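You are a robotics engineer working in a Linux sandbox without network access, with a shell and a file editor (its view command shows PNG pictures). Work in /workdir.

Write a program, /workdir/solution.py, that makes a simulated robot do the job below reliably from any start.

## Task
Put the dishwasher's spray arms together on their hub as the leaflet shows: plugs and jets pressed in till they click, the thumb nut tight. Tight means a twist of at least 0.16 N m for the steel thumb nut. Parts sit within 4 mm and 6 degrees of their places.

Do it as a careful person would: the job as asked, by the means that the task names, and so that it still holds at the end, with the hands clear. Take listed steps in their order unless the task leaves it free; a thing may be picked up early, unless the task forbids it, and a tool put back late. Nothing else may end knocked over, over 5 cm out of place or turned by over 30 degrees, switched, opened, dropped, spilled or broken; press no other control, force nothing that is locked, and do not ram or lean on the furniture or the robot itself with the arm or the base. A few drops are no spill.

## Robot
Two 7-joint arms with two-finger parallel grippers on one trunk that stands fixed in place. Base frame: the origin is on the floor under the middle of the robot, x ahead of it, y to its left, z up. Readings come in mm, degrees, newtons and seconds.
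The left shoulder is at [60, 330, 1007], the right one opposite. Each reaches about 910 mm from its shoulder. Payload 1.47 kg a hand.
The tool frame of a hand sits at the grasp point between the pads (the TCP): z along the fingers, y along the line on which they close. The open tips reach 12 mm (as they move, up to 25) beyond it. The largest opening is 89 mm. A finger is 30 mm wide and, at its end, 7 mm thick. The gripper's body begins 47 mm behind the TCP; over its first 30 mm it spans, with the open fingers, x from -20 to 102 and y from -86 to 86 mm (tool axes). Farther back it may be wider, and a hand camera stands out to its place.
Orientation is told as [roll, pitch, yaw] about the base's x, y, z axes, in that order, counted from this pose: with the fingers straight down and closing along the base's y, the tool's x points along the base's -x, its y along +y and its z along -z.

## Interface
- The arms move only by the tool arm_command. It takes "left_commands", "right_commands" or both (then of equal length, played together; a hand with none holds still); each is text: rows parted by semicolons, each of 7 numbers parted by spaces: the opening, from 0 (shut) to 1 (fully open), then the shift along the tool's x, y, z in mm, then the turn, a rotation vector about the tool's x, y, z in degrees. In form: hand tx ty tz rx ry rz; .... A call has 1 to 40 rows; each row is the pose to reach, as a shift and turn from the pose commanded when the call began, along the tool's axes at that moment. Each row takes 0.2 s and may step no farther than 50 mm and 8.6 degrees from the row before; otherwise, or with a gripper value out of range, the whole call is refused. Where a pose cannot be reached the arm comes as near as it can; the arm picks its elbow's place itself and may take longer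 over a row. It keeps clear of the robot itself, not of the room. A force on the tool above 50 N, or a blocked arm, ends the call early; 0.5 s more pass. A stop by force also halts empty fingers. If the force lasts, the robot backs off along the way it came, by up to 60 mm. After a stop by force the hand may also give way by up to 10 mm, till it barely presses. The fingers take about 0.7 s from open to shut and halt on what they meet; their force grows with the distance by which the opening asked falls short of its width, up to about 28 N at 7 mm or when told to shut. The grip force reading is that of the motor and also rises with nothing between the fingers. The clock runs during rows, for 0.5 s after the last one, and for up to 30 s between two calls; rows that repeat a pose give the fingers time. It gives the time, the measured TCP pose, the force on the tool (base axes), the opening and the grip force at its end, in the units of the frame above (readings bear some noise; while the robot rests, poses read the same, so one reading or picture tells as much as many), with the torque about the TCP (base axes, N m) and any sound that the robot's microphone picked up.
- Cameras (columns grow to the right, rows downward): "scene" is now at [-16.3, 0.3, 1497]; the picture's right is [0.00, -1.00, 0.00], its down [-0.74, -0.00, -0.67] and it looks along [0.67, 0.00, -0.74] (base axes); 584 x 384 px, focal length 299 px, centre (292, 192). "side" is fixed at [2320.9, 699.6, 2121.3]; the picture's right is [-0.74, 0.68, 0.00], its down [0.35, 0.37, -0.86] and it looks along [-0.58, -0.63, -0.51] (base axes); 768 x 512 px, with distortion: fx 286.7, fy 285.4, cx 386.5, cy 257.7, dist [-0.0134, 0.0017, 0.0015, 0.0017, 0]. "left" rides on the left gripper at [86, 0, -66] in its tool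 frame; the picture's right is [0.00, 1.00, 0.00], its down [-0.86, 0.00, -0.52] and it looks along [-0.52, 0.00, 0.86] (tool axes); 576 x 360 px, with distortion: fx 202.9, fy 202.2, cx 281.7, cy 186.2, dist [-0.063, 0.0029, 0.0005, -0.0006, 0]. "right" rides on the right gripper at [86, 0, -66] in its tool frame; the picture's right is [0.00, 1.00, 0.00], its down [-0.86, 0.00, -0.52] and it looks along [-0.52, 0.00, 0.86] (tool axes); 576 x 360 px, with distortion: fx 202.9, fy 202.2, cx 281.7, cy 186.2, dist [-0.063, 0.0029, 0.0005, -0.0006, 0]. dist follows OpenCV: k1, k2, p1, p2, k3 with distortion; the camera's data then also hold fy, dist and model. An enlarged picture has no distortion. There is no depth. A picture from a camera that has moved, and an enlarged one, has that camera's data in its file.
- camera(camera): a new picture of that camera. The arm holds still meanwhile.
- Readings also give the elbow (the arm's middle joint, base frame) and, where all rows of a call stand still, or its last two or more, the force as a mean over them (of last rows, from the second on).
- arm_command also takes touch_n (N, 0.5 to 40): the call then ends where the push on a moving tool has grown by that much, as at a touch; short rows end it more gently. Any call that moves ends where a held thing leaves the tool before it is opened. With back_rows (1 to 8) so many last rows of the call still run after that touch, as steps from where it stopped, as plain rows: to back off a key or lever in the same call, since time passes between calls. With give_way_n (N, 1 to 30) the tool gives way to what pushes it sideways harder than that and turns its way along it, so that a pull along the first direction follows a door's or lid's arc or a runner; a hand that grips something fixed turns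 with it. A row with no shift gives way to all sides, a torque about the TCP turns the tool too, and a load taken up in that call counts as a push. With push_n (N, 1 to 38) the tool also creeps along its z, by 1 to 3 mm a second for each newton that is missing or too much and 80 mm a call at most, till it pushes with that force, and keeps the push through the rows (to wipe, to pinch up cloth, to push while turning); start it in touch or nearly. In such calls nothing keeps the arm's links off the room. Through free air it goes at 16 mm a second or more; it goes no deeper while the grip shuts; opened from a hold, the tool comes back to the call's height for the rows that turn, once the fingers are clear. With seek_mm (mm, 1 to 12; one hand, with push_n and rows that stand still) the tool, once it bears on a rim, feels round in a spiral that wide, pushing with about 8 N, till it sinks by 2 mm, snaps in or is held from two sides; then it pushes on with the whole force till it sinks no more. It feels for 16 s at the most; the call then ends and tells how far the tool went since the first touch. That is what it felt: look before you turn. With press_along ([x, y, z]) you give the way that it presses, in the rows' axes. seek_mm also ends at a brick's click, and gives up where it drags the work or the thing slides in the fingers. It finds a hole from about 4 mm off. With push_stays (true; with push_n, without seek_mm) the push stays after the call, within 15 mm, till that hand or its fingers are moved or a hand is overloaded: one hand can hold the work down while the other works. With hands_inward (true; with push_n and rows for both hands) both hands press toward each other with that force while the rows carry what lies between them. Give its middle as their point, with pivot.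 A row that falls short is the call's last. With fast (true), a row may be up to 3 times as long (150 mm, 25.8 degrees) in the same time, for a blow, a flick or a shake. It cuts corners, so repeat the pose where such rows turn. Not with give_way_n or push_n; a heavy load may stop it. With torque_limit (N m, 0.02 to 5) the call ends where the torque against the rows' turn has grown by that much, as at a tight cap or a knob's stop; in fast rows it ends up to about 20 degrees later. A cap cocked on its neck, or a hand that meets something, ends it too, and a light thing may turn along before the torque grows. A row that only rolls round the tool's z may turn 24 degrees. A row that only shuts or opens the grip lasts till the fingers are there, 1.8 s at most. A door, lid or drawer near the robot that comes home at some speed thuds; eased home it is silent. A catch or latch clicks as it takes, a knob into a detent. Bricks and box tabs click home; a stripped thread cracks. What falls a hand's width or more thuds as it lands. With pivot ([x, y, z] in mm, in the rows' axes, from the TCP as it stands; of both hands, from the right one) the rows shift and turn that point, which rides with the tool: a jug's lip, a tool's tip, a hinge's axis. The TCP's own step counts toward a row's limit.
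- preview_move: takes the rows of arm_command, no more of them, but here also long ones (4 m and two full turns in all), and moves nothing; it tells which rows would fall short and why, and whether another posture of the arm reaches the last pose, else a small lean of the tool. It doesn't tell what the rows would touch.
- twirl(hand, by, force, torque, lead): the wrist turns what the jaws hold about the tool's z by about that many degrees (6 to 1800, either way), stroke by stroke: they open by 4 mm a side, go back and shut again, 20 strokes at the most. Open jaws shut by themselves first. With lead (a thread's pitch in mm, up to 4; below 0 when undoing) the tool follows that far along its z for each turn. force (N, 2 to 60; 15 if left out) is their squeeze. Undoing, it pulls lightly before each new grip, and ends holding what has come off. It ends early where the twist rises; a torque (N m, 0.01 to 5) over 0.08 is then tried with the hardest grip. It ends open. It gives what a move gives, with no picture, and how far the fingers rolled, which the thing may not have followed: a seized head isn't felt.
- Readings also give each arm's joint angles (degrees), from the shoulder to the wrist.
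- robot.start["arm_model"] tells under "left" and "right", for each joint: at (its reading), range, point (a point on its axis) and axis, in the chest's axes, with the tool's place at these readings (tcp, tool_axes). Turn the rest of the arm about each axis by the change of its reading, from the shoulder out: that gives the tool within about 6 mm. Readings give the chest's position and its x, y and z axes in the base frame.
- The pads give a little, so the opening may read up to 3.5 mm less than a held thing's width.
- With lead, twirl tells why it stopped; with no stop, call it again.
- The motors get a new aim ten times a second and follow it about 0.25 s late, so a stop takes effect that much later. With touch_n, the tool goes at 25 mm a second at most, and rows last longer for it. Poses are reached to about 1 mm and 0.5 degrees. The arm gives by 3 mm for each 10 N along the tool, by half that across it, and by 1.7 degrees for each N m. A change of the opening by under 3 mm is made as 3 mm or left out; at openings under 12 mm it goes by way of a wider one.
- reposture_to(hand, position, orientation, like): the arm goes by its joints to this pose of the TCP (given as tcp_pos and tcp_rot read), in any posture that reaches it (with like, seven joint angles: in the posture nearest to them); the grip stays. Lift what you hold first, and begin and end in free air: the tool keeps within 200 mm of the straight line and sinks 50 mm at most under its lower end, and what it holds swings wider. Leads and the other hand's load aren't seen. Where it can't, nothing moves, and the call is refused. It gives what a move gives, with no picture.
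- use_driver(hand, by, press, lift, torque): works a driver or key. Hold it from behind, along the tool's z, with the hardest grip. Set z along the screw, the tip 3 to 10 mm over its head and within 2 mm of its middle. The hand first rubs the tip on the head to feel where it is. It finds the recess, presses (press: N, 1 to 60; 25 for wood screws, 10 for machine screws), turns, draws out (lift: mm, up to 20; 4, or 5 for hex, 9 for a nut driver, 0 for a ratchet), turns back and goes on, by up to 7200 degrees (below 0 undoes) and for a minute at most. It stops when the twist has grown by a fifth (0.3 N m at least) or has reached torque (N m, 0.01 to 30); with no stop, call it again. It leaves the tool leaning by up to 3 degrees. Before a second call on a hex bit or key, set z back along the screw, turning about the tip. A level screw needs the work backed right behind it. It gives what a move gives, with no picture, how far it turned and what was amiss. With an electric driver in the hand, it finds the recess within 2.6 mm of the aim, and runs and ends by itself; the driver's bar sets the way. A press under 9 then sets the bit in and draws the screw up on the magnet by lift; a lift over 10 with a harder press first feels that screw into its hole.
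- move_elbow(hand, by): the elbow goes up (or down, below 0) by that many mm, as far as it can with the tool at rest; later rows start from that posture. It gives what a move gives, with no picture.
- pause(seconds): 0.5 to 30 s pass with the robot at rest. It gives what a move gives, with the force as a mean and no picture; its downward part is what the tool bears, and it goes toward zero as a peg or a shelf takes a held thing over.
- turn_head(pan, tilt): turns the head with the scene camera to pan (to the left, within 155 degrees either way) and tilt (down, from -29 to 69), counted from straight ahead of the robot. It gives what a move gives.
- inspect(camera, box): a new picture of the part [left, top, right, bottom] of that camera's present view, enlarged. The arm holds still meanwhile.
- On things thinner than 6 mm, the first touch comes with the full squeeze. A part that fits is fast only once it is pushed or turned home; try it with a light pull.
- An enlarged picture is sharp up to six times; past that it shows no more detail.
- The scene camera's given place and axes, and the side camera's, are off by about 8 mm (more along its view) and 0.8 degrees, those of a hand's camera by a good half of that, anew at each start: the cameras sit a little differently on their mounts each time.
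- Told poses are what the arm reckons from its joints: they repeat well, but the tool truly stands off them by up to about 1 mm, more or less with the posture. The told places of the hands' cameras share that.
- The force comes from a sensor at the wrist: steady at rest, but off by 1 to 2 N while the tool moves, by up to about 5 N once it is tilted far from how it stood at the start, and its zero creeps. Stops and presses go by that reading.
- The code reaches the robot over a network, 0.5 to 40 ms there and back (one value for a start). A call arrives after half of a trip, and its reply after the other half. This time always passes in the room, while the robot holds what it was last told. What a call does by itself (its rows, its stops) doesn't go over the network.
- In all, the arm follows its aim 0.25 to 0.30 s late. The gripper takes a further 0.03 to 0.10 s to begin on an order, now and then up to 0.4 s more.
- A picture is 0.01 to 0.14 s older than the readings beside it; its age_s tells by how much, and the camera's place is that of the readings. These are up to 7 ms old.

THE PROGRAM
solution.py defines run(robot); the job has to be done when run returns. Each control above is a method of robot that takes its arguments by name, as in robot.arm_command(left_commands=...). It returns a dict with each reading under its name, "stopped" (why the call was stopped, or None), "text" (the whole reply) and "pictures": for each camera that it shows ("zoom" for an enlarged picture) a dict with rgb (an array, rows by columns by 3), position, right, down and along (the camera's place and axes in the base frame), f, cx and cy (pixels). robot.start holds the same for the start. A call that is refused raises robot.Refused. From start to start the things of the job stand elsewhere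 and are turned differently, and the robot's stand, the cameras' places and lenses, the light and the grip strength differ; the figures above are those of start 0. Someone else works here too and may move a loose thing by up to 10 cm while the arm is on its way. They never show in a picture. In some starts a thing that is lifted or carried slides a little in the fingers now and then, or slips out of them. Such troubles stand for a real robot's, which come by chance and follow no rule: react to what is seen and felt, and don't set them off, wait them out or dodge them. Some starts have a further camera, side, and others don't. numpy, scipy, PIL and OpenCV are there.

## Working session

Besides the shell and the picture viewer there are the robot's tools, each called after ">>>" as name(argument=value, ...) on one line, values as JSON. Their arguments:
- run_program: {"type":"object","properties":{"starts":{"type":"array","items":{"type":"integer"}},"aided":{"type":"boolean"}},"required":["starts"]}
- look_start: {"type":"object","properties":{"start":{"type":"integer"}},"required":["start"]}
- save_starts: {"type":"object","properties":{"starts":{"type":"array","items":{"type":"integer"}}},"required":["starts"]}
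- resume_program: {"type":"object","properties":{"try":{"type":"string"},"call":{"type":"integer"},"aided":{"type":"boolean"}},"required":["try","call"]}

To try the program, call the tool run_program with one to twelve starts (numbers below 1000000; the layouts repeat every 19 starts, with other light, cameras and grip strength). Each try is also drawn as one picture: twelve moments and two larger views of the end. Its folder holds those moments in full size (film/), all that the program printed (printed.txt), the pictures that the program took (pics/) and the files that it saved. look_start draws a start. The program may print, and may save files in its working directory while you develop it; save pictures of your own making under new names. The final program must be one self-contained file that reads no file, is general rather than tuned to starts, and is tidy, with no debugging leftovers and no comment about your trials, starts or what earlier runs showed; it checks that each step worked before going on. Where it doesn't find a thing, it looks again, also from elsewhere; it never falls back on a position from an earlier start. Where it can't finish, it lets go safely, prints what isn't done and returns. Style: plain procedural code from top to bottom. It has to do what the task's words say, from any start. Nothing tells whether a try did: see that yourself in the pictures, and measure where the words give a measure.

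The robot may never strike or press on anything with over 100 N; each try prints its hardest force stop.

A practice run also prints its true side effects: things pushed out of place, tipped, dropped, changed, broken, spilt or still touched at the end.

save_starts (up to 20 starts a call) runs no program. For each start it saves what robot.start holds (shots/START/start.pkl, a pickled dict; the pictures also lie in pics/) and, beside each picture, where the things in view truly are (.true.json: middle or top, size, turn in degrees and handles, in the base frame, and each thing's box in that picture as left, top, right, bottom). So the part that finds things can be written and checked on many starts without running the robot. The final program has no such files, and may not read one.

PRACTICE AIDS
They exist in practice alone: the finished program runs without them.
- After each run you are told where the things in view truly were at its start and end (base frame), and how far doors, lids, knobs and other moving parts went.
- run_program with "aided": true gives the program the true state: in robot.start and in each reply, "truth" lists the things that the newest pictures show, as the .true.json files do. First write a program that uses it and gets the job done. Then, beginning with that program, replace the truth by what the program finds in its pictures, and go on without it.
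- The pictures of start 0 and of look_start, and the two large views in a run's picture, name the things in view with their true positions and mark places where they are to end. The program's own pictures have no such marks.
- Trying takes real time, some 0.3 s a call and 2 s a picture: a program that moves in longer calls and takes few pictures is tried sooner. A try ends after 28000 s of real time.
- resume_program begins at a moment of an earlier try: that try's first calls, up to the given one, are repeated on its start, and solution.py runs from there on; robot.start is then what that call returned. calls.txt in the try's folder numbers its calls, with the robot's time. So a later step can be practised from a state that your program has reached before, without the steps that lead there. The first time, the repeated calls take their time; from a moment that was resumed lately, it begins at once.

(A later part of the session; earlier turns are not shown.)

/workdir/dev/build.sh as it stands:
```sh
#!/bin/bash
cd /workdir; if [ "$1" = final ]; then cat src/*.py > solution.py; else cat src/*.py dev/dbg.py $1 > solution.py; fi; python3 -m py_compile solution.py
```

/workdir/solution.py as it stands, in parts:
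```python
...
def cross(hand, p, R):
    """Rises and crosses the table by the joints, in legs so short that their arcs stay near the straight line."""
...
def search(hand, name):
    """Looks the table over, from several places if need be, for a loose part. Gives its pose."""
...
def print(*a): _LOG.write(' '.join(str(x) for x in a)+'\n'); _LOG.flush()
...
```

>>> run_program(starts=[22544,912462,541299,427427,357098,836546,964926,478899,644239,758471,584915,100005])

```text
start 22544: the program ran to its end; ended at 844 s after 627 calls; force stops 0; side effects: none; picture: runs/082_start22544/film.png
truly, at the start (base frame, mm): spray arm hub middle [774.0, 89.0, 805.0], turned -83.0 degrees; bearing ring middle [554.0, -294.0, 750.0], turned 24.0 degrees; thick wash arm middle [607.0, 103.0, 763.0], turned -90.0 degrees; thin rinse arm middle [537.0, 104.0, 762.0], turned -90.0 degrees; end plug middle [611.0, -271.0, 761.0], turned 24.0 degrees; end plug middle [640.0, -334.0, 761.0], turned -156.0 degrees; blue rinse jet middle [669.0, -244.0, 758.0], turned 24.0 degrees; blue rinse jet middle [748.0, -285.0, 758.0], turned 24.0 degrees; yellow rinse jet middle [697.0, -308.0, 758.0], turned 24.0 degrees; yellow rinse jet middle [719.0, -222.0, 758.0], turned 24.0 degrees; steel thumb nut middle [584.0, -362.0, 753.0], turned 24.0 degrees; spray arm tray middle [573.0, 104.0, 747.0], turned -90.0 degrees; jet tray middle [656.0, -289.0, 747.0], turned -66.0 degrees
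truly, at the end (base frame, mm): spray arm hub middle [750.0, 90.0, 805.0], turned -82.0 degrees; bearing ring middle [750.0, 89.0, 781.0], turned 43.0 degrees; thick wash arm middle [750.0, 90.0, 806.0], turned -90.0 degrees; thin rinse arm middle [750.0, 89.0, 843.0], turned -88.0 degrees; end plug middle [750.0, 298.0, 806.0], turned -180.0 degrees; end plug middle [751.0, -119.0, 806.0], turned 0.0 degrees; blue rinse jet middle [744.0, 259.0, 859.0], turned 29.0 degrees; blue rinse jet middle [756.0, -81.0, 859.0], turned 7.0 degrees; yellow rinse jet middle [753.0, 9.0, 859.0], turned 17.0 degrees; yellow rinse jet middle [747.0, 169.0, 859.0], turned 21.0 degrees; steel thumb nut middle [750.0, 90.0, 871.0], turned 17.0 degrees; jet tray middle [656.0, -289.0, 747.0], turned -66.0 degrees; spray arm tray middle [573.0, 104.0, 747.0], turned -90.0 degrees

start 912462: the program ran to its end; ended at 871 s after 627 calls; force stops 0; side effects: none; picture: runs/082_start912462/film.png
truly, at the start (base frame, mm): spray arm hub middle [759.0, 129.0, 805.0], turned -87.0 degrees; bearing ring middle [553.0, -102.0, 750.0], turned -4.0 degrees; thick wash arm middle [603.0, 240.0, 763.0], turned -92.0 degrees; thin rinse arm middle [533.0, 243.0, 762.0], turned -92.0 degrees; end plug middle [615.0, -109.0, 761.0], turned -4.0 degrees; end plug middle [610.0, -178.0, 761.0], turned 176.0 degrees; blue rinse jet middle [677.0, -113.0, 758.0], turned -4.0 degrees; blue rinse jet middle [727.0, -187.0, 758.0], turned -4.0 degrees; yellow rinse jet middle [672.0, -183.0, 758.0], turned -4.0 degrees; yellow rinse jet middle [732.0, -117.0, 758.0], turned -4.0 degrees; steel thumb nut middle [548.0, -176.0, 753.0], turned -4.0 degrees; spray arm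 tray middle [569.0, 242.0, 747.0], turned -92.0 degrees; jet tray middle [645.0, -146.0, 747.0], turned -94.0 degrees
truly, at the end (base frame, mm): spray arm hub middle [734.0, 86.0, 805.0], turned -92.0 degrees; bearing ring middle [734.0, 86.0, 781.0], turned 0.0 degrees; thick wash arm middle [734.0, 86.0, 806.0], turned -92.0 degrees; thin rinse arm middle [734.0, 85.0, 843.0], turned -90.0 degrees; end plug middle [741.0, 294.0, 806.0], turned 178.0 degrees; end plug middle [728.0, -123.0, 806.0], turned -2.0 degrees; blue rinse jet middle [733.0, -85.0, 859.0], turned -37.0 degrees; blue rinse jet middle [735.0, 255.0, 859.0], turned -3.0 degrees; yellow rinse jet middle [735.0, 165.0, 859.0], turned -12.0 degrees; yellow rinse jet middle [733.0, 5.0, 859.0], turned -27.0 degrees; steel thumb nut middle [734.0, 86.0, 871.0], turned -30.0 degrees; spray arm tray middle [569.0, 242.0, 747.0], turned -92.0 degrees; jet tray middle [645.0, -146.0, 747.0], turned -94.0 degrees

start 541299: the program ran to its end; ended at 856 s after 623 calls; force stops 0; side effects: none; picture: runs/082_start541299/film.png
truly, at the start (base frame, mm): spray arm hub middle [768.0, 130.0, 805.0], turned -92.0 degrees; bearing ring middle [535.0, -179.0, 750.0], turned 13.0 degrees; thick wash arm middle [607.0, 185.0, 763.0], turned -86.0 degrees; thin rinse arm middle [537.0, 181.0, 762.0], turned -86.0 degrees; end plug middle [596.0, -168.0, 761.0], turned 13.0 degrees; end plug middle [611.0, -235.0, 761.0], turned -167.0 degrees; blue rinse jet middle [657.0, -153.0, 758.0], turned 13.0 degrees; blue rinse jet middle [726.0, -210.0, 758.0], turned 13.0 degrees; yellow rinse jet middle [673.0, -222.0, 758.0], turned 13.0 degrees; yellow rinse jet middle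 [711.0, -141.0, 758.0], turned 13.0 degrees; steel thumb nut middle [551.0, -251.0, 753.0], turned 13.0 degrees; jet tray middle [636.0, -194.0, 747.0], turned -77.0 degrees; spray arm tray middle [573.0, 183.0, 747.0], turned -86.0 degrees
truly, at the end (base frame, mm): spray arm hub middle [744.0, 87.0, 805.0], turned -90.0 degrees; bearing ring middle [744.0, 87.0, 781.0], turned 20.0 degrees; thick wash arm middle [744.0, 87.0, 806.0], turned -86.0 degrees; thin rinse arm middle [744.0, 86.0, 843.0], turned -86.0 degrees; end plug middle [730.0, 295.0, 806.0], turned -176.0 degrees; end plug middle [759.0, -122.0, 806.0], turned 4.0 degrees; blue rinse jet middle [754.0, -84.0, 859.0], turned -13.0 degrees; blue rinse jet middle [733.0, 256.0, 859.0], turned 19.0 degrees; yellow rinse jet middle [739.0, 166.0, 859.0], turned 12.0 degrees; yellow rinse jet middle [749.0, 6.0, 859.0], turned -5.0 degrees; steel thumb nut middle [744.0, 87.0, 871.0], turned -7.0 degrees; spray arm tray middle [573.0, 183.0, 747.0], turned -86.0 degrees; jet tray middle [636.0, -194.0, 747.0], turned -77.0 degrees

start 427427: the program ran to its end; ended at 889 s after 641 calls; force stops 0; side effects: none; picture: runs/082_start427427/film.png
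truly, at the start (base frame, mm): spray arm hub middle [761.0, 236.0, 805.0], turned -90.0 degrees; bearing ring middle [601.0, -70.0, 750.0], turned -7.0 degrees; thick wash arm middle [606.0, 275.0, 763.0], turned -88.0 degrees; thin rinse arm middle [536.0, 273.0, 762.0], turned -88.0 degrees; end plug middle [662.0, -79.0, 761.0], turned -7.0 degrees; end plug middle [654.0, -148.0, 761.0], turned 173.0 degrees; blue rinse jet middle [725.0, -86.0, 758.0], turned -7.0 degrees; blue rinse jet middle [771.0, -162.0, 758.0], turned -7.0 degrees; yellow rinse jet middle [717.0, -156.0, 758.0], turned -7.0 degrees; yellow rinse jet middle [779.0, -93.0, 758.0], turned -7.0 degrees; steel thumb nut middle [592.0, -143.0, 753.0], turned -7.0 degrees; spray arm tray middle [572.0, 274.0, 747.0], turned -88.0 degrees; jet tray middle [691.0, -118.0, 747.0], turned -97.0 degrees
truly, at the end (base frame, mm): spray arm hub middle [745.0, 90.0, 805.0], turned -86.0 degrees; bearing ring middle [745.0, 90.0, 781.0], turned -6.0 degrees; thick wash arm middle [746.0, 90.0, 806.0], turned -87.0 degrees; thin rinse arm middle [746.0, 90.0, 843.0], turned -87.0 degrees; end plug middle [734.0, 298.0, 806.0], turned -177.0 degrees; end plug middle [759.0, -118.0, 806.0], turned 3.0 degrees; blue rinse jet middle [738.0, 259.0, 859.0], turned -9.0 degrees; blue rinse jet middle [754.0, -80.0, 859.0], turned -29.0 degrees; yellow rinse jet middle [742.0, 169.0, 859.0], turned -9.0 degrees; yellow rinse jet middle [750.0, 10.0, 859.0], turned -28.0 degrees; steel thumb nut middle [745.0, 90.0, 871.0], turned -37.0 degrees; spray arm tray middle [572.0, 274.0, 747.0], turned -88.0 degrees; jet tray middle [691.0, -118.0, 747.0], turned -97.0 degrees

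start 357098: the program ran to its end; ended at 923 s after 681 calls; force stops 0; side effects: none; picture: runs/082_start357098/film.png
truly, at the start (base frame, mm): spray arm hub middle [771.0, 193.0, 805.0], turned -99.0 degrees; bearing ring middle [567.0, -200.0, 750.0], turned 16.0 degrees; thick wash arm middle [602.0, 224.0, 763.0], turned -93.0 degrees; thin rinse arm middle [532.0, 228.0, 762.0], turned -93.0 degrees; end plug middle [627.0, -186.0, 761.0], turned 16.0 degrees; end plug middle [646.0, -252.0, 761.0], turned -164.0 degrees; blue rinse jet middle [688.0, -168.0, 758.0], turned 16.0 degrees; blue rinse jet middle [760.0, -221.0, 758.0], turned 16.0 degrees; yellow rinse jet middle [707.0, -236.0, 758.0], turned 16.0 degrees; yellow rinse jet middle [741.0, -153.0, 758.0], turned 16.0 degrees; steel thumb nut middle [587.0, -272.0, 753.0], turned 16.0 degrees; spray arm tray middle [568.0, 226.0, 747.0], turned -93.0 degrees; jet tray middle [668.0, -210.0, 747.0], turned -74.0 degrees
truly, at the end (base frame, mm): spray arm hub middle [731.0, 89.0, 805.0], turned -97.0 degrees; bearing ring middle [731.0, 89.0, 781.0], turned 31.0 degrees; thick wash arm middle [731.0, 89.0, 806.0], turned -92.0 degrees; thin rinse arm middle [731.0, 88.0, 843.0], turned -93.0 degrees; end plug middle [740.0, 297.0, 806.0], turned 178.0 degrees; end plug middle [723.0, -120.0, 806.0], turned -2.0 degrees; blue rinse jet middle [722.0, -81.0, 859.0], turned -16.0 degrees; blue rinse jet middle [741.0, 258.0, 859.0], turned 17.0 degrees; yellow rinse jet middle [727.0, 9.0, 859.0], turned 0.0 degrees; yellow rinse jet middle [736.0, 168.0, 859.0], turned 3.0 degrees; steel thumb nut middle [731.0, 89.0, 871.0], turned 5.0 degrees; spray arm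 tray middle [568.0, 226.0, 747.0], turned -93.0 degrees; jet tray middle [668.0, -209.0, 747.0], turned -74.0 degrees
the thumb nut: the nut did not catch the thread

start 836546: the program ran to its end; ended at 838 s after 604 calls; force stops 0; side effects: none; picture: runs/082_start836546/film.png
truly, at the start (base frame, mm): spray arm hub middle [755.0, 61.0, 805.0], turned -92.0 degrees; bearing ring middle [541.0, -209.0, 750.0], turned 6.0 degrees; thick wash arm middle [595.0, 142.0, 763.0], turned -91.0 degrees; thin rinse arm middle [525.0, 144.0, 762.0], turned -91.0 degrees; end plug middle [603.0, -205.0, 761.0], turned 6.0 degrees; end plug middle [610.0, -274.0, 761.0], turned -174.0 degrees; blue rinse jet middle [666.0, -199.0, 758.0], turned 6.0 degrees; blue rinse jet middle [728.0, -263.0, 758.0], turned 6.0 degrees; yellow rinse jet middle [673.0, -268.0, 758.0], turned 6.0 degrees; yellow rinse jet middle [721.0, -193.0, 758.0], turned 6.0 degrees; steel thumb nut middle [549.0, -283.0, 753.0], turned 6.0 degrees; spray arm tray middle [561.0, 143.0, 747.0], turned -91.0 degrees; jet tray middle [640.0, -236.0, 747.0], turned -84.0 degrees
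truly, at the end (base frame, mm): spray arm hub middle [755.0, 61.0, 805.0], turned -92.0 degrees; bearing ring middle [756.0, 60.0, 781.0], turned 13.0 degrees; thick wash arm middle [756.0, 60.0, 806.0], turned -91.0 degrees; thin rinse arm middle [756.0, 60.0, 843.0], turned -90.0 degrees; end plug middle [761.0, 269.0, 806.0], turned 179.0 degrees; end plug middle [751.0, -148.0, 806.0], turned -1.0 degrees; blue rinse jet middle [755.0, 230.0, 859.0], turned 8.0 degrees; blue rinse jet middle [756.0, -110.0, 859.0], turned -12.0 degrees; yellow rinse jet middle [755.0, 140.0, 859.0], turned 7.0 degrees; yellow rinse jet middle [756.0, -20.0, 859.0], turned -12.0 degrees; steel thumb nut middle [755.0, 61.0, 871.0], turned -13.0 degrees; jet tray middle [640.0, -236.0, 747.0], turned -84.0 degrees; spray arm tray middle [561.0, 143.0, 747.0], turned -91.0 degrees

start 964926: the program ran to its end; ended at 870 s after 649 calls; force stops 0; side effects: none; picture: runs/082_start964926/film.png
truly, at the start (base frame, mm): spray arm hub middle [773.0, 129.0, 805.0], turned -94.0 degrees; bearing ring middle [577.0, -181.0, 750.0], turned -10.0 degrees; thick wash arm middle [605.0, 157.0, 763.0], turned -90.0 degrees; thin rinse arm middle [535.0, 158.0, 762.0], turned -90.0 degrees; end plug middle [638.0, -194.0, 761.0], turned -11.0 degrees; end plug middle [626.0, -262.0, 761.0], turned 170.0 degrees; blue rinse jet middle [700.0, -205.0, 758.0], turned -10.0 degrees; blue rinse jet middle [741.0, -284.0, 758.0], turned -10.0 degrees; yellow rinse jet middle [687.0, -274.0, 758.0], turned -10.0 degrees; yellow rinse jet middle [754.0, -215.0, 758.0], turned -10.0 degrees; steel thumb nut middle [564.0, -254.0, 753.0], turned -10.0 degrees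; jet tray middle [664.0, -234.0, 747.0], turned -100.0 degrees; spray arm tray middle [571.0, 158.0, 747.0], turned -90.0 degrees
truly, at the end (base frame, mm): spray arm hub middle [742.0, 87.0, 805.0], turned -94.0 degrees; bearing ring middle [741.0, 87.0, 781.0], turned 7.0 degrees; thick wash arm middle [743.0, 86.0, 806.0], turned -90.0 degrees; thin rinse arm middle [743.0, 86.0, 843.0], turned -91.0 degrees; end plug middle [742.0, 295.0, 806.0], turned -180.0 degrees; end plug middle [743.0, -122.0, 806.0], turned 0.0 degrees; blue rinse jet middle [745.0, 256.0, 859.0], turned -9.0 degrees; blue rinse jet middle [740.0, -84.0, 859.0], turned -29.0 degrees; yellow rinse jet middle [744.0, 166.0, 859.0], turned -13.0 degrees; yellow rinse jet middle [741.0, 6.0, 859.0], turned -24.0 degrees; steel thumb nut middle [742.0, 87.0, 871.0], turned -31.0 degrees; jet tray middle [665.0, -235.0, 747.0], turned -100.0 degrees; spray arm tray middle [571.0, 158.0, 747.0], turned -90.0 degrees
the thumb nut: the nut is not where it was

start 478899: the program ran to its end; ended at 862 s after 636 calls; force stops 0; side effects: none; picture: runs/082_start478899/film.png
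truly, at the start (base frame, mm): spray arm hub middle [765.0, 196.0, 805.0], turned -99.0 degrees; bearing ring middle [526.0, -57.0, 750.0], turned -2.0 degrees; thick wash arm middle [597.0, 299.0, 763.0], turned -91.0 degrees; thin rinse arm middle [527.0, 301.0, 762.0], turned -91.0 degrees; end plug middle [588.0, -61.0, 761.0], turned -2.0 degrees; end plug middle [586.0, -130.0, 761.0], turned 179.0 degrees; blue rinse jet middle [651.0, -62.0, 758.0], turned -2.0 degrees; blue rinse jet middle [704.0, -134.0, 758.0], turned -2.0 degrees; yellow rinse jet middle [649.0, -132.0, 758.0], turned -2.0 degrees; yellow rinse jet middle [706.0, -64.0, 758.0], turned -2.0 degrees; steel thumb nut middle [524.0, -131.0, 753.0], turned -2.0 degrees; spray arm tray middle [563.0, 300.0, 747.0], turned -91.0 degrees; jet tray middle [620.0, -97.0, 747.0], turned -92.0 degrees
truly, at the end (base frame, mm): spray arm hub middle [739.0, 84.0, 805.0], turned -95.0 degrees; bearing ring middle [740.0, 83.0, 781.0], turned -4.0 degrees; thick wash arm middle [740.0, 83.0, 806.0], turned -91.0 degrees; thin rinse arm middle [740.0, 83.0, 843.0], turned -90.0 degrees; end plug middle [742.0, 292.0, 806.0], turned 179.0 degrees; end plug middle [738.0, -125.0, 806.0], turned -1.0 degrees; blue rinse jet middle [740.0, -87.0, 859.0], turned -38.0 degrees; blue rinse jet middle [740.0, 253.0, 859.0], turned -5.0 degrees; yellow rinse jet middle [740.0, 163.0, 859.0], turned -15.0 degrees; yellow rinse jet middle [740.0, 3.0, 859.0], turned -31.0 degrees; steel thumb nut middle [739.0, 84.0, 871.0], turned -27.0 degrees; spray arm tray middle [563.0, 300.0, 747.0], turned -91.0 degrees; jet tray middle [620.0, -97.0, 747.0], turned -92.0 degrees
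the bearing ring: the hub is not where it was

start 644239: the program ran to its end; ended at 835 s after 620 calls; force stops 0; side effects: none; picture: runs/082_start644239/film.png
truly, at the start (base frame, mm): spray arm hub middle [759.0, 129.0, 805.0], turned -87.0 degrees; bearing ring middle [553.0, -102.0, 750.0], turned -4.0 degrees; thick wash arm middle [603.0, 240.0, 763.0], turned -92.0 degrees; thin rinse arm middle [533.0, 243.0, 762.0], turned -92.0 degrees; end plug middle [615.0, -109.0, 761.0], turned -4.0 degrees; end plug middle [610.0, -178.0, 761.0], turned 176.0 degrees; blue rinse jet middle [677.0, -113.0, 758.0], turned -4.0 degrees; blue rinse jet middle [727.0, -187.0, 758.0], turned -4.0 degrees; yellow rinse jet middle [672.0, -183.0, 758.0], turned -4.0 degrees; yellow rinse jet middle [732.0, -117.0, 758.0], turned -4.0 degrees; steel thumb nut middle [548.0, -176.0, 753.0], turned -4.0 degrees; jet tray middle [645.0, -146.0, 747.0], turned -94.0 degrees; spray arm tray middle [569.0, 242.0, 747.0], turned -92.0 degrees
truly, at the end (base frame, mm): spray arm hub middle [739.0, 87.0, 805.0], turned -92.0 degrees; bearing ring middle [740.0, 87.0, 781.0], turned 2.0 degrees; thick wash arm middle [740.0, 86.0, 806.0], turned -92.0 degrees; thin rinse arm middle [740.0, 86.0, 843.0], turned -92.0 degrees; end plug middle [747.0, 295.0, 806.0], turned 178.0 degrees; end plug middle [733.0, -122.0, 806.0], turned -2.0 degrees; blue rinse jet middle [747.0, 256.0, 859.0], turned -11.0 degrees; blue rinse jet middle [733.0, -84.0, 859.0], turned -31.0 degrees; yellow rinse jet middle [743.0, 166.0, 859.0], turned -12.0 degrees; yellow rinse jet middle [737.0, 6.0, 859.0], turned -26.0 degrees; steel thumb nut middle [739.0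, 87.0, 871.0], turned -32.0 degrees; spray arm tray middle [569.0, 242.0, 747.0], turned -92.0 degrees; jet tray middle [645.0, -146.0, 747.0], turned -94.0 degrees

start 758471: the program ran to its end; ended at 867 s after 621 calls; force stops 0; side effects: none; picture: runs/082_start758471/film.png
truly, at the start (base frame, mm): spray arm hub middle [774.0, 89.0, 805.0], turned -83.0 degrees; bearing ring middle [554.0, -294.0, 750.0], turned 24.0 degrees; thick wash arm middle [607.0, 103.0, 763.0], turned -90.0 degrees; thin rinse arm middle [537.0, 104.0, 762.0], turned -90.0 degrees; end plug middle [611.0, -271.0, 761.0], turned 24.0 degrees; end plug middle [640.0, -334.0, 761.0], turned -156.0 degrees; blue rinse jet middle [669.0, -244.0, 758.0], turned 24.0 degrees; yellow rinse jet middle [697.0, -308.0, 758.0], turned 24.0 degrees; yellow rinse jet middle [719.0, -222.0, 758.0], turned 24.0 degrees; steel thumb nut middle [584.0, -362.0, 753.0], turned 24.0 degrees; spray arm tray middle [573.0, 104.0, 747.0], turned -90.0 degrees; jet tray middle [656.0, -289.0, 747.0], turned -66.0 degrees
truly, at the end (base frame, mm): spray arm hub middle [752.0, 91.0, 805.0], turned -82.0 degrees; bearing ring middle [752.0, 91.0, 781.0], turned 46.0 degrees; thick wash arm middle [753.0, 91.0, 806.0], turned -90.0 degrees; thin rinse arm middle [753.0, 91.0, 843.0], turned -88.0 degrees; end plug middle [751.0, 300.0, 806.0], turned -180.0 degrees; end plug middle [754.0, -118.0, 806.0], turned 0.0 degrees; blue rinse jet middle [746.0, 261.0, 859.0], turned 30.0 degrees; blue rinse jet middle [759.0, -79.0, 859.0], turned 9.0 degrees; yellow rinse jet middle [755.0, 11.0, 859.0], turned 19.0 degrees; yellow rinse jet middle [750.0, 171.0, 859.0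], turned 23.0 degrees; steel thumb nut middle [752.0, 91.0, 871.0], turned 9.0 degrees; jet tray middle [656.0, -289.0, 747.0], turned -66.0 degrees; spray arm tray middle [573.0, 104.0, 747.0], turned -90.0 degrees

start 584915: the program ran to its end; ended at 833 s after 610 calls; force stops 0; side effects: none; picture: runs/082_start584915/film.png
truly, at the start (base frame, mm): spray arm hub middle [777.0, 122.0, 805.0], turned -91.0 degrees; bearing ring middle [600.0, -178.0, 750.0], turned -1.0 degrees; thick wash arm middle [592.0, 141.0, 763.0], turned -91.0 degrees; thin rinse arm middle [522.0, 143.0, 762.0], turned -91.0 degrees; end plug middle [662.0, -181.0, 761.0], turned -1.0 degrees; end plug middle [661.0, -250.0, 761.0], turned 179.0 degrees; blue rinse jet middle [725.0, -182.0, 758.0], turned -1.0 degrees; blue rinse jet middle [779.0, -254.0, 758.0], turned -1.0 degrees; yellow rinse jet middle [724.0, -252.0, 758.0], turned -1.0 degrees; yellow rinse jet middle [780.0, -184.0, 758.0], turned -1.0 degrees; steel thumb nut middle [599.0, -252.0, 753.0], turned -1.0 degrees; spray arm tray middle [558.0, 142.0, 747.0], turned -91.0 degrees; jet tray middle [695.0, -217.0, 747.0], turned -91.0 degrees
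truly, at the end (base frame, mm): spray arm hub middle [737.0, 84.0, 805.0], turned -92.0 degrees; bearing ring middle [737.0, 85.0, 781.0], turned 15.0 degrees; thick wash arm middle [738.0, 84.0, 806.0], turned -91.0 degrees; thin rinse arm middle [737.0, 84.0, 843.0], turned -89.0 degrees; end plug middle [741.0, 293.0, 806.0], turned 179.0 degrees; end plug middle [734.0, -124.0, 806.0], turned -1.0 degrees; blue rinse jet middle [736.0, 254.0, 859.0], turned -2.0 degrees; blue rinse jet middle [739.0, -86.0, 859.0], turned -20.0 degrees; yellow rinse jet middle [737.0, 164.0, 859.0], turned -7.0 degrees; yellow rinse jet middle [738.0, 4.0, 859.0], turned -20.0 degrees; steel thumb nut middle [737.0, 84.0, 871.0], turned -20.0 degrees; spray arm tray middle [558.0, 142.0, 747.0], turned -91.0 degrees; jet tray middle [695.0, -217.0, 747.0], turned -91.0 degrees

start 100005: the program ran to its end; ended at 855 s after 642 calls; force stops 0; side effects: none; picture: runs/082_start100005/film.png
truly, at the start (base frame, mm): spray arm hub middle [768.0, 130.0, 805.0], turned -92.0 degrees; bearing ring middle [535.0, -179.0, 750.0], turned 13.0 degrees; thick wash arm middle [607.0, 185.0, 763.0], turned -86.0 degrees; thin rinse arm middle [537.0, 181.0, 762.0], turned -86.0 degrees; end plug middle [596.0, -168.0, 761.0], turned 13.0 degrees; end plug middle [611.0, -235.0, 761.0], turned -167.0 degrees; blue rinse jet middle [657.0, -153.0, 758.0], turned 13.0 degrees; blue rinse jet middle [726.0, -210.0, 758.0], turned 13.0 degrees; yellow rinse jet middle [673.0, -222.0, 758.0], turned 13.0 degrees; yellow rinse jet middle [711.0, -141.0, 758.0], turned 13.0 degrees; steel thumb nut middle [551.0, -251.0, 753.0], turned 13.0 degrees; spray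 arm tray middle [573.0, 183.0, 747.0], turned -86.0 degrees; jet tray middle [636.0, -194.0, 747.0], turned -77.0 degrees
truly, at the end (base frame, mm): spray arm hub middle [745.0, 85.0, 805.0], turned -93.0 degrees; bearing ring middle [745.0, 86.0, 781.0], turned 20.0 degrees; thick wash arm middle [746.0, 86.0, 806.0], turned -86.0 degrees; thin rinse arm middle [745.0, 85.0, 843.0], turned -87.0 degrees; end plug middle [730.0, 294.0, 806.0], turned -176.0 degrees; end plug middle [761.0, -123.0, 806.0], turned 4.0 degrees; blue rinse jet middle [756.0, -85.0, 859.0], turned -15.0 degrees; blue rinse jet middle [735.0, 255.0, 859.0], turned 19.0 degrees; yellow rinse jet middle [741.0, 165.0, 859.0], turned 10.0 degrees; yellow rinse jet middle [750.0, 5.0, 859.0], turned -9.0 degrees; steel thumb nut middle [745.0, 85.0, 871.0], turned -7.0 degrees; spray arm tray middle [573.0, 183.0, 747.0], turned -86.0 degrees; jet tray middle [636.0, -194.0, 747.0], turned -77.0 degrees
```

```bash
cd /workdir && cmp solution.py bak/final_082.py && for d in runs/082_*; do echo "$d: $(tr '\n' '|' < $d/printed.txt)"; done; dev/build.sh
```

```text
runs/082_start100005: 
runs/082_start22544: 
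runs/082_start357098: the thumb nut: the nut did not catch the thread|
runs/082_start427427: 
runs/082_start478899: the bearing ring: the hub is not where it was|
runs/082_start541299: 
runs/082_start584915: 
runs/082_start644239: 
runs/082_start758471: 
runs/082_start836546: 
runs/082_start912462: 
runs/082_start964926: the thumb nut: the nut is not where it was|
```

>>> run_program(starts=[604995,357098,964926], aided=true)

```text
start 604995: the program ran to its end; ended at 863 s after 621 calls; force stops 0; side effects: none; picture: runs/083_start604995/film.png
truly, at the start (base frame, mm): spray arm hub middle [765.0, 197.0, 805.0], turned -94.0 degrees; bearing ring middle [580.0, -202.0, 750.0], turned 0.0 degrees; thick wash arm middle [606.0, 161.0, 763.0], turned -90.0 degrees; thin rinse arm middle [536.0, 161.0, 762.0], turned -90.0 degrees; end plug middle [642.0, -204.0, 761.0], turned 0.0 degrees; end plug middle [642.0, -273.0, 761.0], turned -179.0 degrees; blue rinse jet middle [705.0, -203.0, 758.0], turned 0.0 degrees; blue rinse jet middle [760.0, -273.0, 758.0], turned 0.0 degrees; yellow rinse jet middle [705.0, -273.0, 758.0], turned 0.0 degrees; yellow rinse jet middle [760.0, -203.0, 758.0], turned 0.0 degrees; steel thumb nut middle [580.0, -276.0, 753.0], turned 0.0 degrees; spray arm tray middle [572.0, 161.0, 747.0], turned -90.0 degrees
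truly, at the end (base frame, mm): spray arm hub middle [738.0, 90.0, 805.0], turned -94.0 degrees; bearing ring middle [739.0, 90.0, 781.0], turned 14.0 degrees; thick wash arm middle [739.0, 90.0, 806.0], turned -90.0 degrees; thin rinse arm middle [739.0, 89.0, 843.0], turned -89.0 degrees; end plug middle [738.0, 298.0, 806.0], turned -180.0 degrees; end plug middle [741.0, -119.0, 806.0], turned 0.0 degrees; blue rinse jet middle [735.0, 259.0, 859.0], turned 3.0 degrees; blue rinse jet middle [743.0, -81.0, 859.0], turned -17.0 degrees; yellow rinse jet middle [737.0, 169.0, 859.0], turned 3.0 degrees; yellow rinse jet middle [741.0, 9.0, 859.0], turned -18.0 degrees; steel thumb nut middle [738.0, 90.0, 871.0], turned -11.0 degrees; jet tray middle [675.0, -238.0, 747.0], turned -90.0 degrees; spray arm tray middle [572.0, 161.0, 747.0], turned -90.0 degrees

start 357098: the program ran to its end; ended at 872 s after 632 calls; force stops 0; side effects: none; picture: runs/083_start357098/film.png
truly, at the start (base frame, mm): spray arm hub middle [771.0, 193.0, 805.0], turned -99.0 degrees; bearing ring middle [567.0, -200.0, 750.0], turned 16.0 degrees; thick wash arm middle [602.0, 224.0, 763.0], turned -93.0 degrees; thin rinse arm middle [532.0, 228.0, 762.0], turned -93.0 degrees; end plug middle [627.0, -186.0, 761.0], turned 16.0 degrees; end plug middle [646.0, -252.0, 761.0], turned -164.0 degrees; blue rinse jet middle [688.0, -168.0, 758.0], turned 16.0 degrees; blue rinse jet middle [760.0, -221.0, 758.0], turned 16.0 degrees; yellow rinse jet middle [707.0, -236.0, 758.0], turned 16.0 degrees; yellow rinse jet middle [741.0, -153.0, 758.0], turned 16.0 degrees; steel thumb nut middle [587.0, -272.0, 753.0], turned 16.0 degrees; spray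 arm tray middle [568.0, 226.0, 747.0], turned -93.0 degrees; jet tray middle [668.0, -210.0, 747.0], turned -74.0 degrees
truly, at the end (base frame, mm): spray arm hub middle [730.0, 84.0, 805.0], turned -98.0 degrees; bearing ring middle [730.0, 83.0, 781.0], turned 25.0 degrees; thick wash arm middle [730.0, 83.0, 806.0], turned -92.0 degrees; thin rinse arm middle [730.0, 84.0, 843.0], turned -93.0 degrees; end plug middle [737.0, 292.0, 806.0], turned 178.0 degrees; end plug middle [723.0, -125.0, 806.0], turned -2.0 degrees; blue rinse jet middle [721.0, -86.0, 859.0], turned -15.0 degrees; blue rinse jet middle [739.0, 254.0, 859.0], turned 18.0 degrees; yellow rinse jet middle [735.0, 164.0, 859.0], turned 12.0 degrees; yellow rinse jet middle [726.0, 4.0, 859.0], turned -7.0 degrees; steel thumb nut middle [730.0, 84.0, 871.0], turned 7.0 degrees; spray arm tray middle [568.0, 226.0, 747.0], turned -93.0 degrees; jet tray middle [668.0, -210.0, 747.0], turned -74.0 degrees

start 964926: the program ran to its end; ended at 839 s after 617 calls; force stops 0; side effects: none; picture: runs/083_start964926/film.png
truly, at the start (base frame, mm): spray arm hub middle [773.0, 129.0, 805.0], turned -94.0 degrees; bearing ring middle [577.0, -181.0, 750.0], turned -10.0 degrees; thick wash arm middle [605.0, 157.0, 763.0], turned -90.0 degrees; thin rinse arm middle [535.0, 158.0, 762.0], turned -90.0 degrees; end plug middle [638.0, -194.0, 761.0], turned -11.0 degrees; end plug middle [626.0, -262.0, 761.0], turned 170.0 degrees; blue rinse jet middle [700.0, -205.0, 758.0], turned -10.0 degrees; blue rinse jet middle [741.0, -284.0, 758.0], turned -10.0 degrees; yellow rinse jet middle [687.0, -274.0, 758.0], turned -10.0 degrees; yellow rinse jet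 middle [754.0, -215.0, 758.0], turned -10.0 degrees; steel thumb nut middle [564.0, -254.0, 753.0], turned -10.0 degrees; jet tray middle [664.0, -234.0, 747.0], turned -100.0 degrees; spray arm tray middle [571.0, 158.0, 747.0], turned -90.0 degrees
truly, at the end (base frame, mm): spray arm hub middle [745.0, 89.0, 805.0], turned -90.0 degrees; bearing ring middle [745.0, 89.0, 781.0], turned 3.0 degrees; thick wash arm middle [746.0, 89.0, 806.0], turned -90.0 degrees; thin rinse arm middle [745.0, 89.0, 843.0], turned -90.0 degrees; end plug middle [746.0, 298.0, 806.0], turned 180.0 degrees; end plug middle [745.0, -119.0, 806.0], turned 0.0 degrees; blue rinse jet middle [745.0, 259.0, 859.0], turned -5.0 degrees; blue rinse jet middle [746.0, -81.0, 859.0], turned -26.0 degrees; yellow rinse jet middle [745.0, 169.0, 859.0], turned -9.0 degrees; yellow rinse jet middle [746.0, 9.0, 859.0], turned -27.0 degrees; steel thumb nut middle [745.0, 89.0, 871.0], turned -29.0 degrees; jet tray middle [665.0, -235.0, 747.0], turned -101.0 degrees; spray arm tray middle [571.0, 158.0, 747.0], turned -90.0 degrees
```

```bash
cd /workdir && cp bak/final_082.py solution.py && python3 - <<'EOF'
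import glob,re,numpy as np
for d in sorted(glob.glob('runs/083_*')):
    L=open(d+'/log.txt').read().splitlines()
    a=[k for k,l in enumerate(L) if l.startswith('== the thumb')][0]; b=[k for k,l in enumerate(L) if l.startswith('== lining')][0]
    m=[re.search(r'True \[\s*(\S+)\s+(\S+)\s+\S+\] err=\[\s*(\S+)\s+(\S+)',l) for l in L[b:] if 'see_hub' in l][0]
    hub=np.array([float(m[1])-float(m[3]),float(m[2])-float(m[4]),0])
    R=[]
    for l in L[a:b]:
        m=re.match(r'\s+#(\d+) t=\S+ r p=(\S+) (\S+) (\S+) r=.* F=(\S+) (\S+) (\S+) T=(\S+) (\S+) (\S+) w=(\S+)',l)
        if m: R.append(np.array([float(x) for x in m.groups()]))
    tw=lambda v:v[9]+np.cross((v[1:4]-hub)/1000,v[4:7])[2]
    strokes=sum(1 for u,v in zip(R,R[1:]) if 30<u[10]<37 and v[10]>44 and 880<u[3]<910)
    print(d,'grips',strokes,'last twist about the true axis: %.2f N m'%(tw(R[-3])-tw(R[-2])),'widths',R[-3][10],R[-2][10],'side load',R[-3][4:6])
EOF
```

```text
runs/083_start357098 grips 25 last twist about the true axis: 0.36 N m widths 34.0 48.4 side load [ 1.2 -0.3]
runs/083_start604995 grips 25 last twist about the true axis: 0.30 N m widths 32.9 48.5 side load [-1.2 -1.6]
runs/083_start964926 grips 25 last twist about the true axis: 0.59 N m widths 33.2 47.7 side load [ 0.8 -0.3]
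```

View /workdir/runs/082_start357098/film.png

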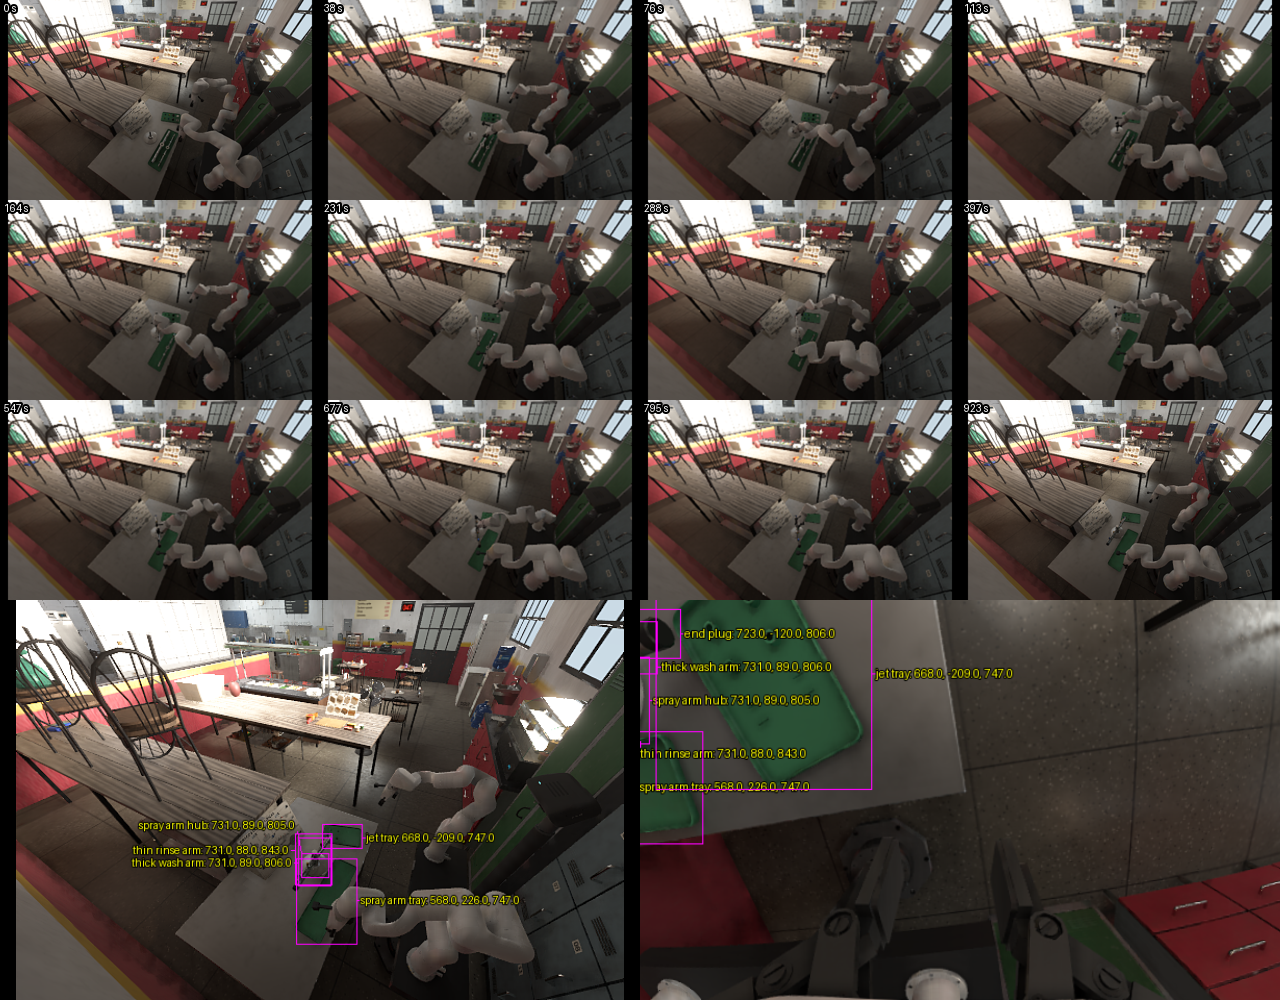

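```bash
cd /workdir && cmp solution.py bak/final_082.py && echo same && wc -l solution.py && python3 -c "import ast;ast.parse(open('solution.py').read());print('ok')" && grep -nE "open\(|pickle|truth|np\.load|imread|imwrite|savez" solution.py | head
```

```text
same
1472 solution.py
ok
```

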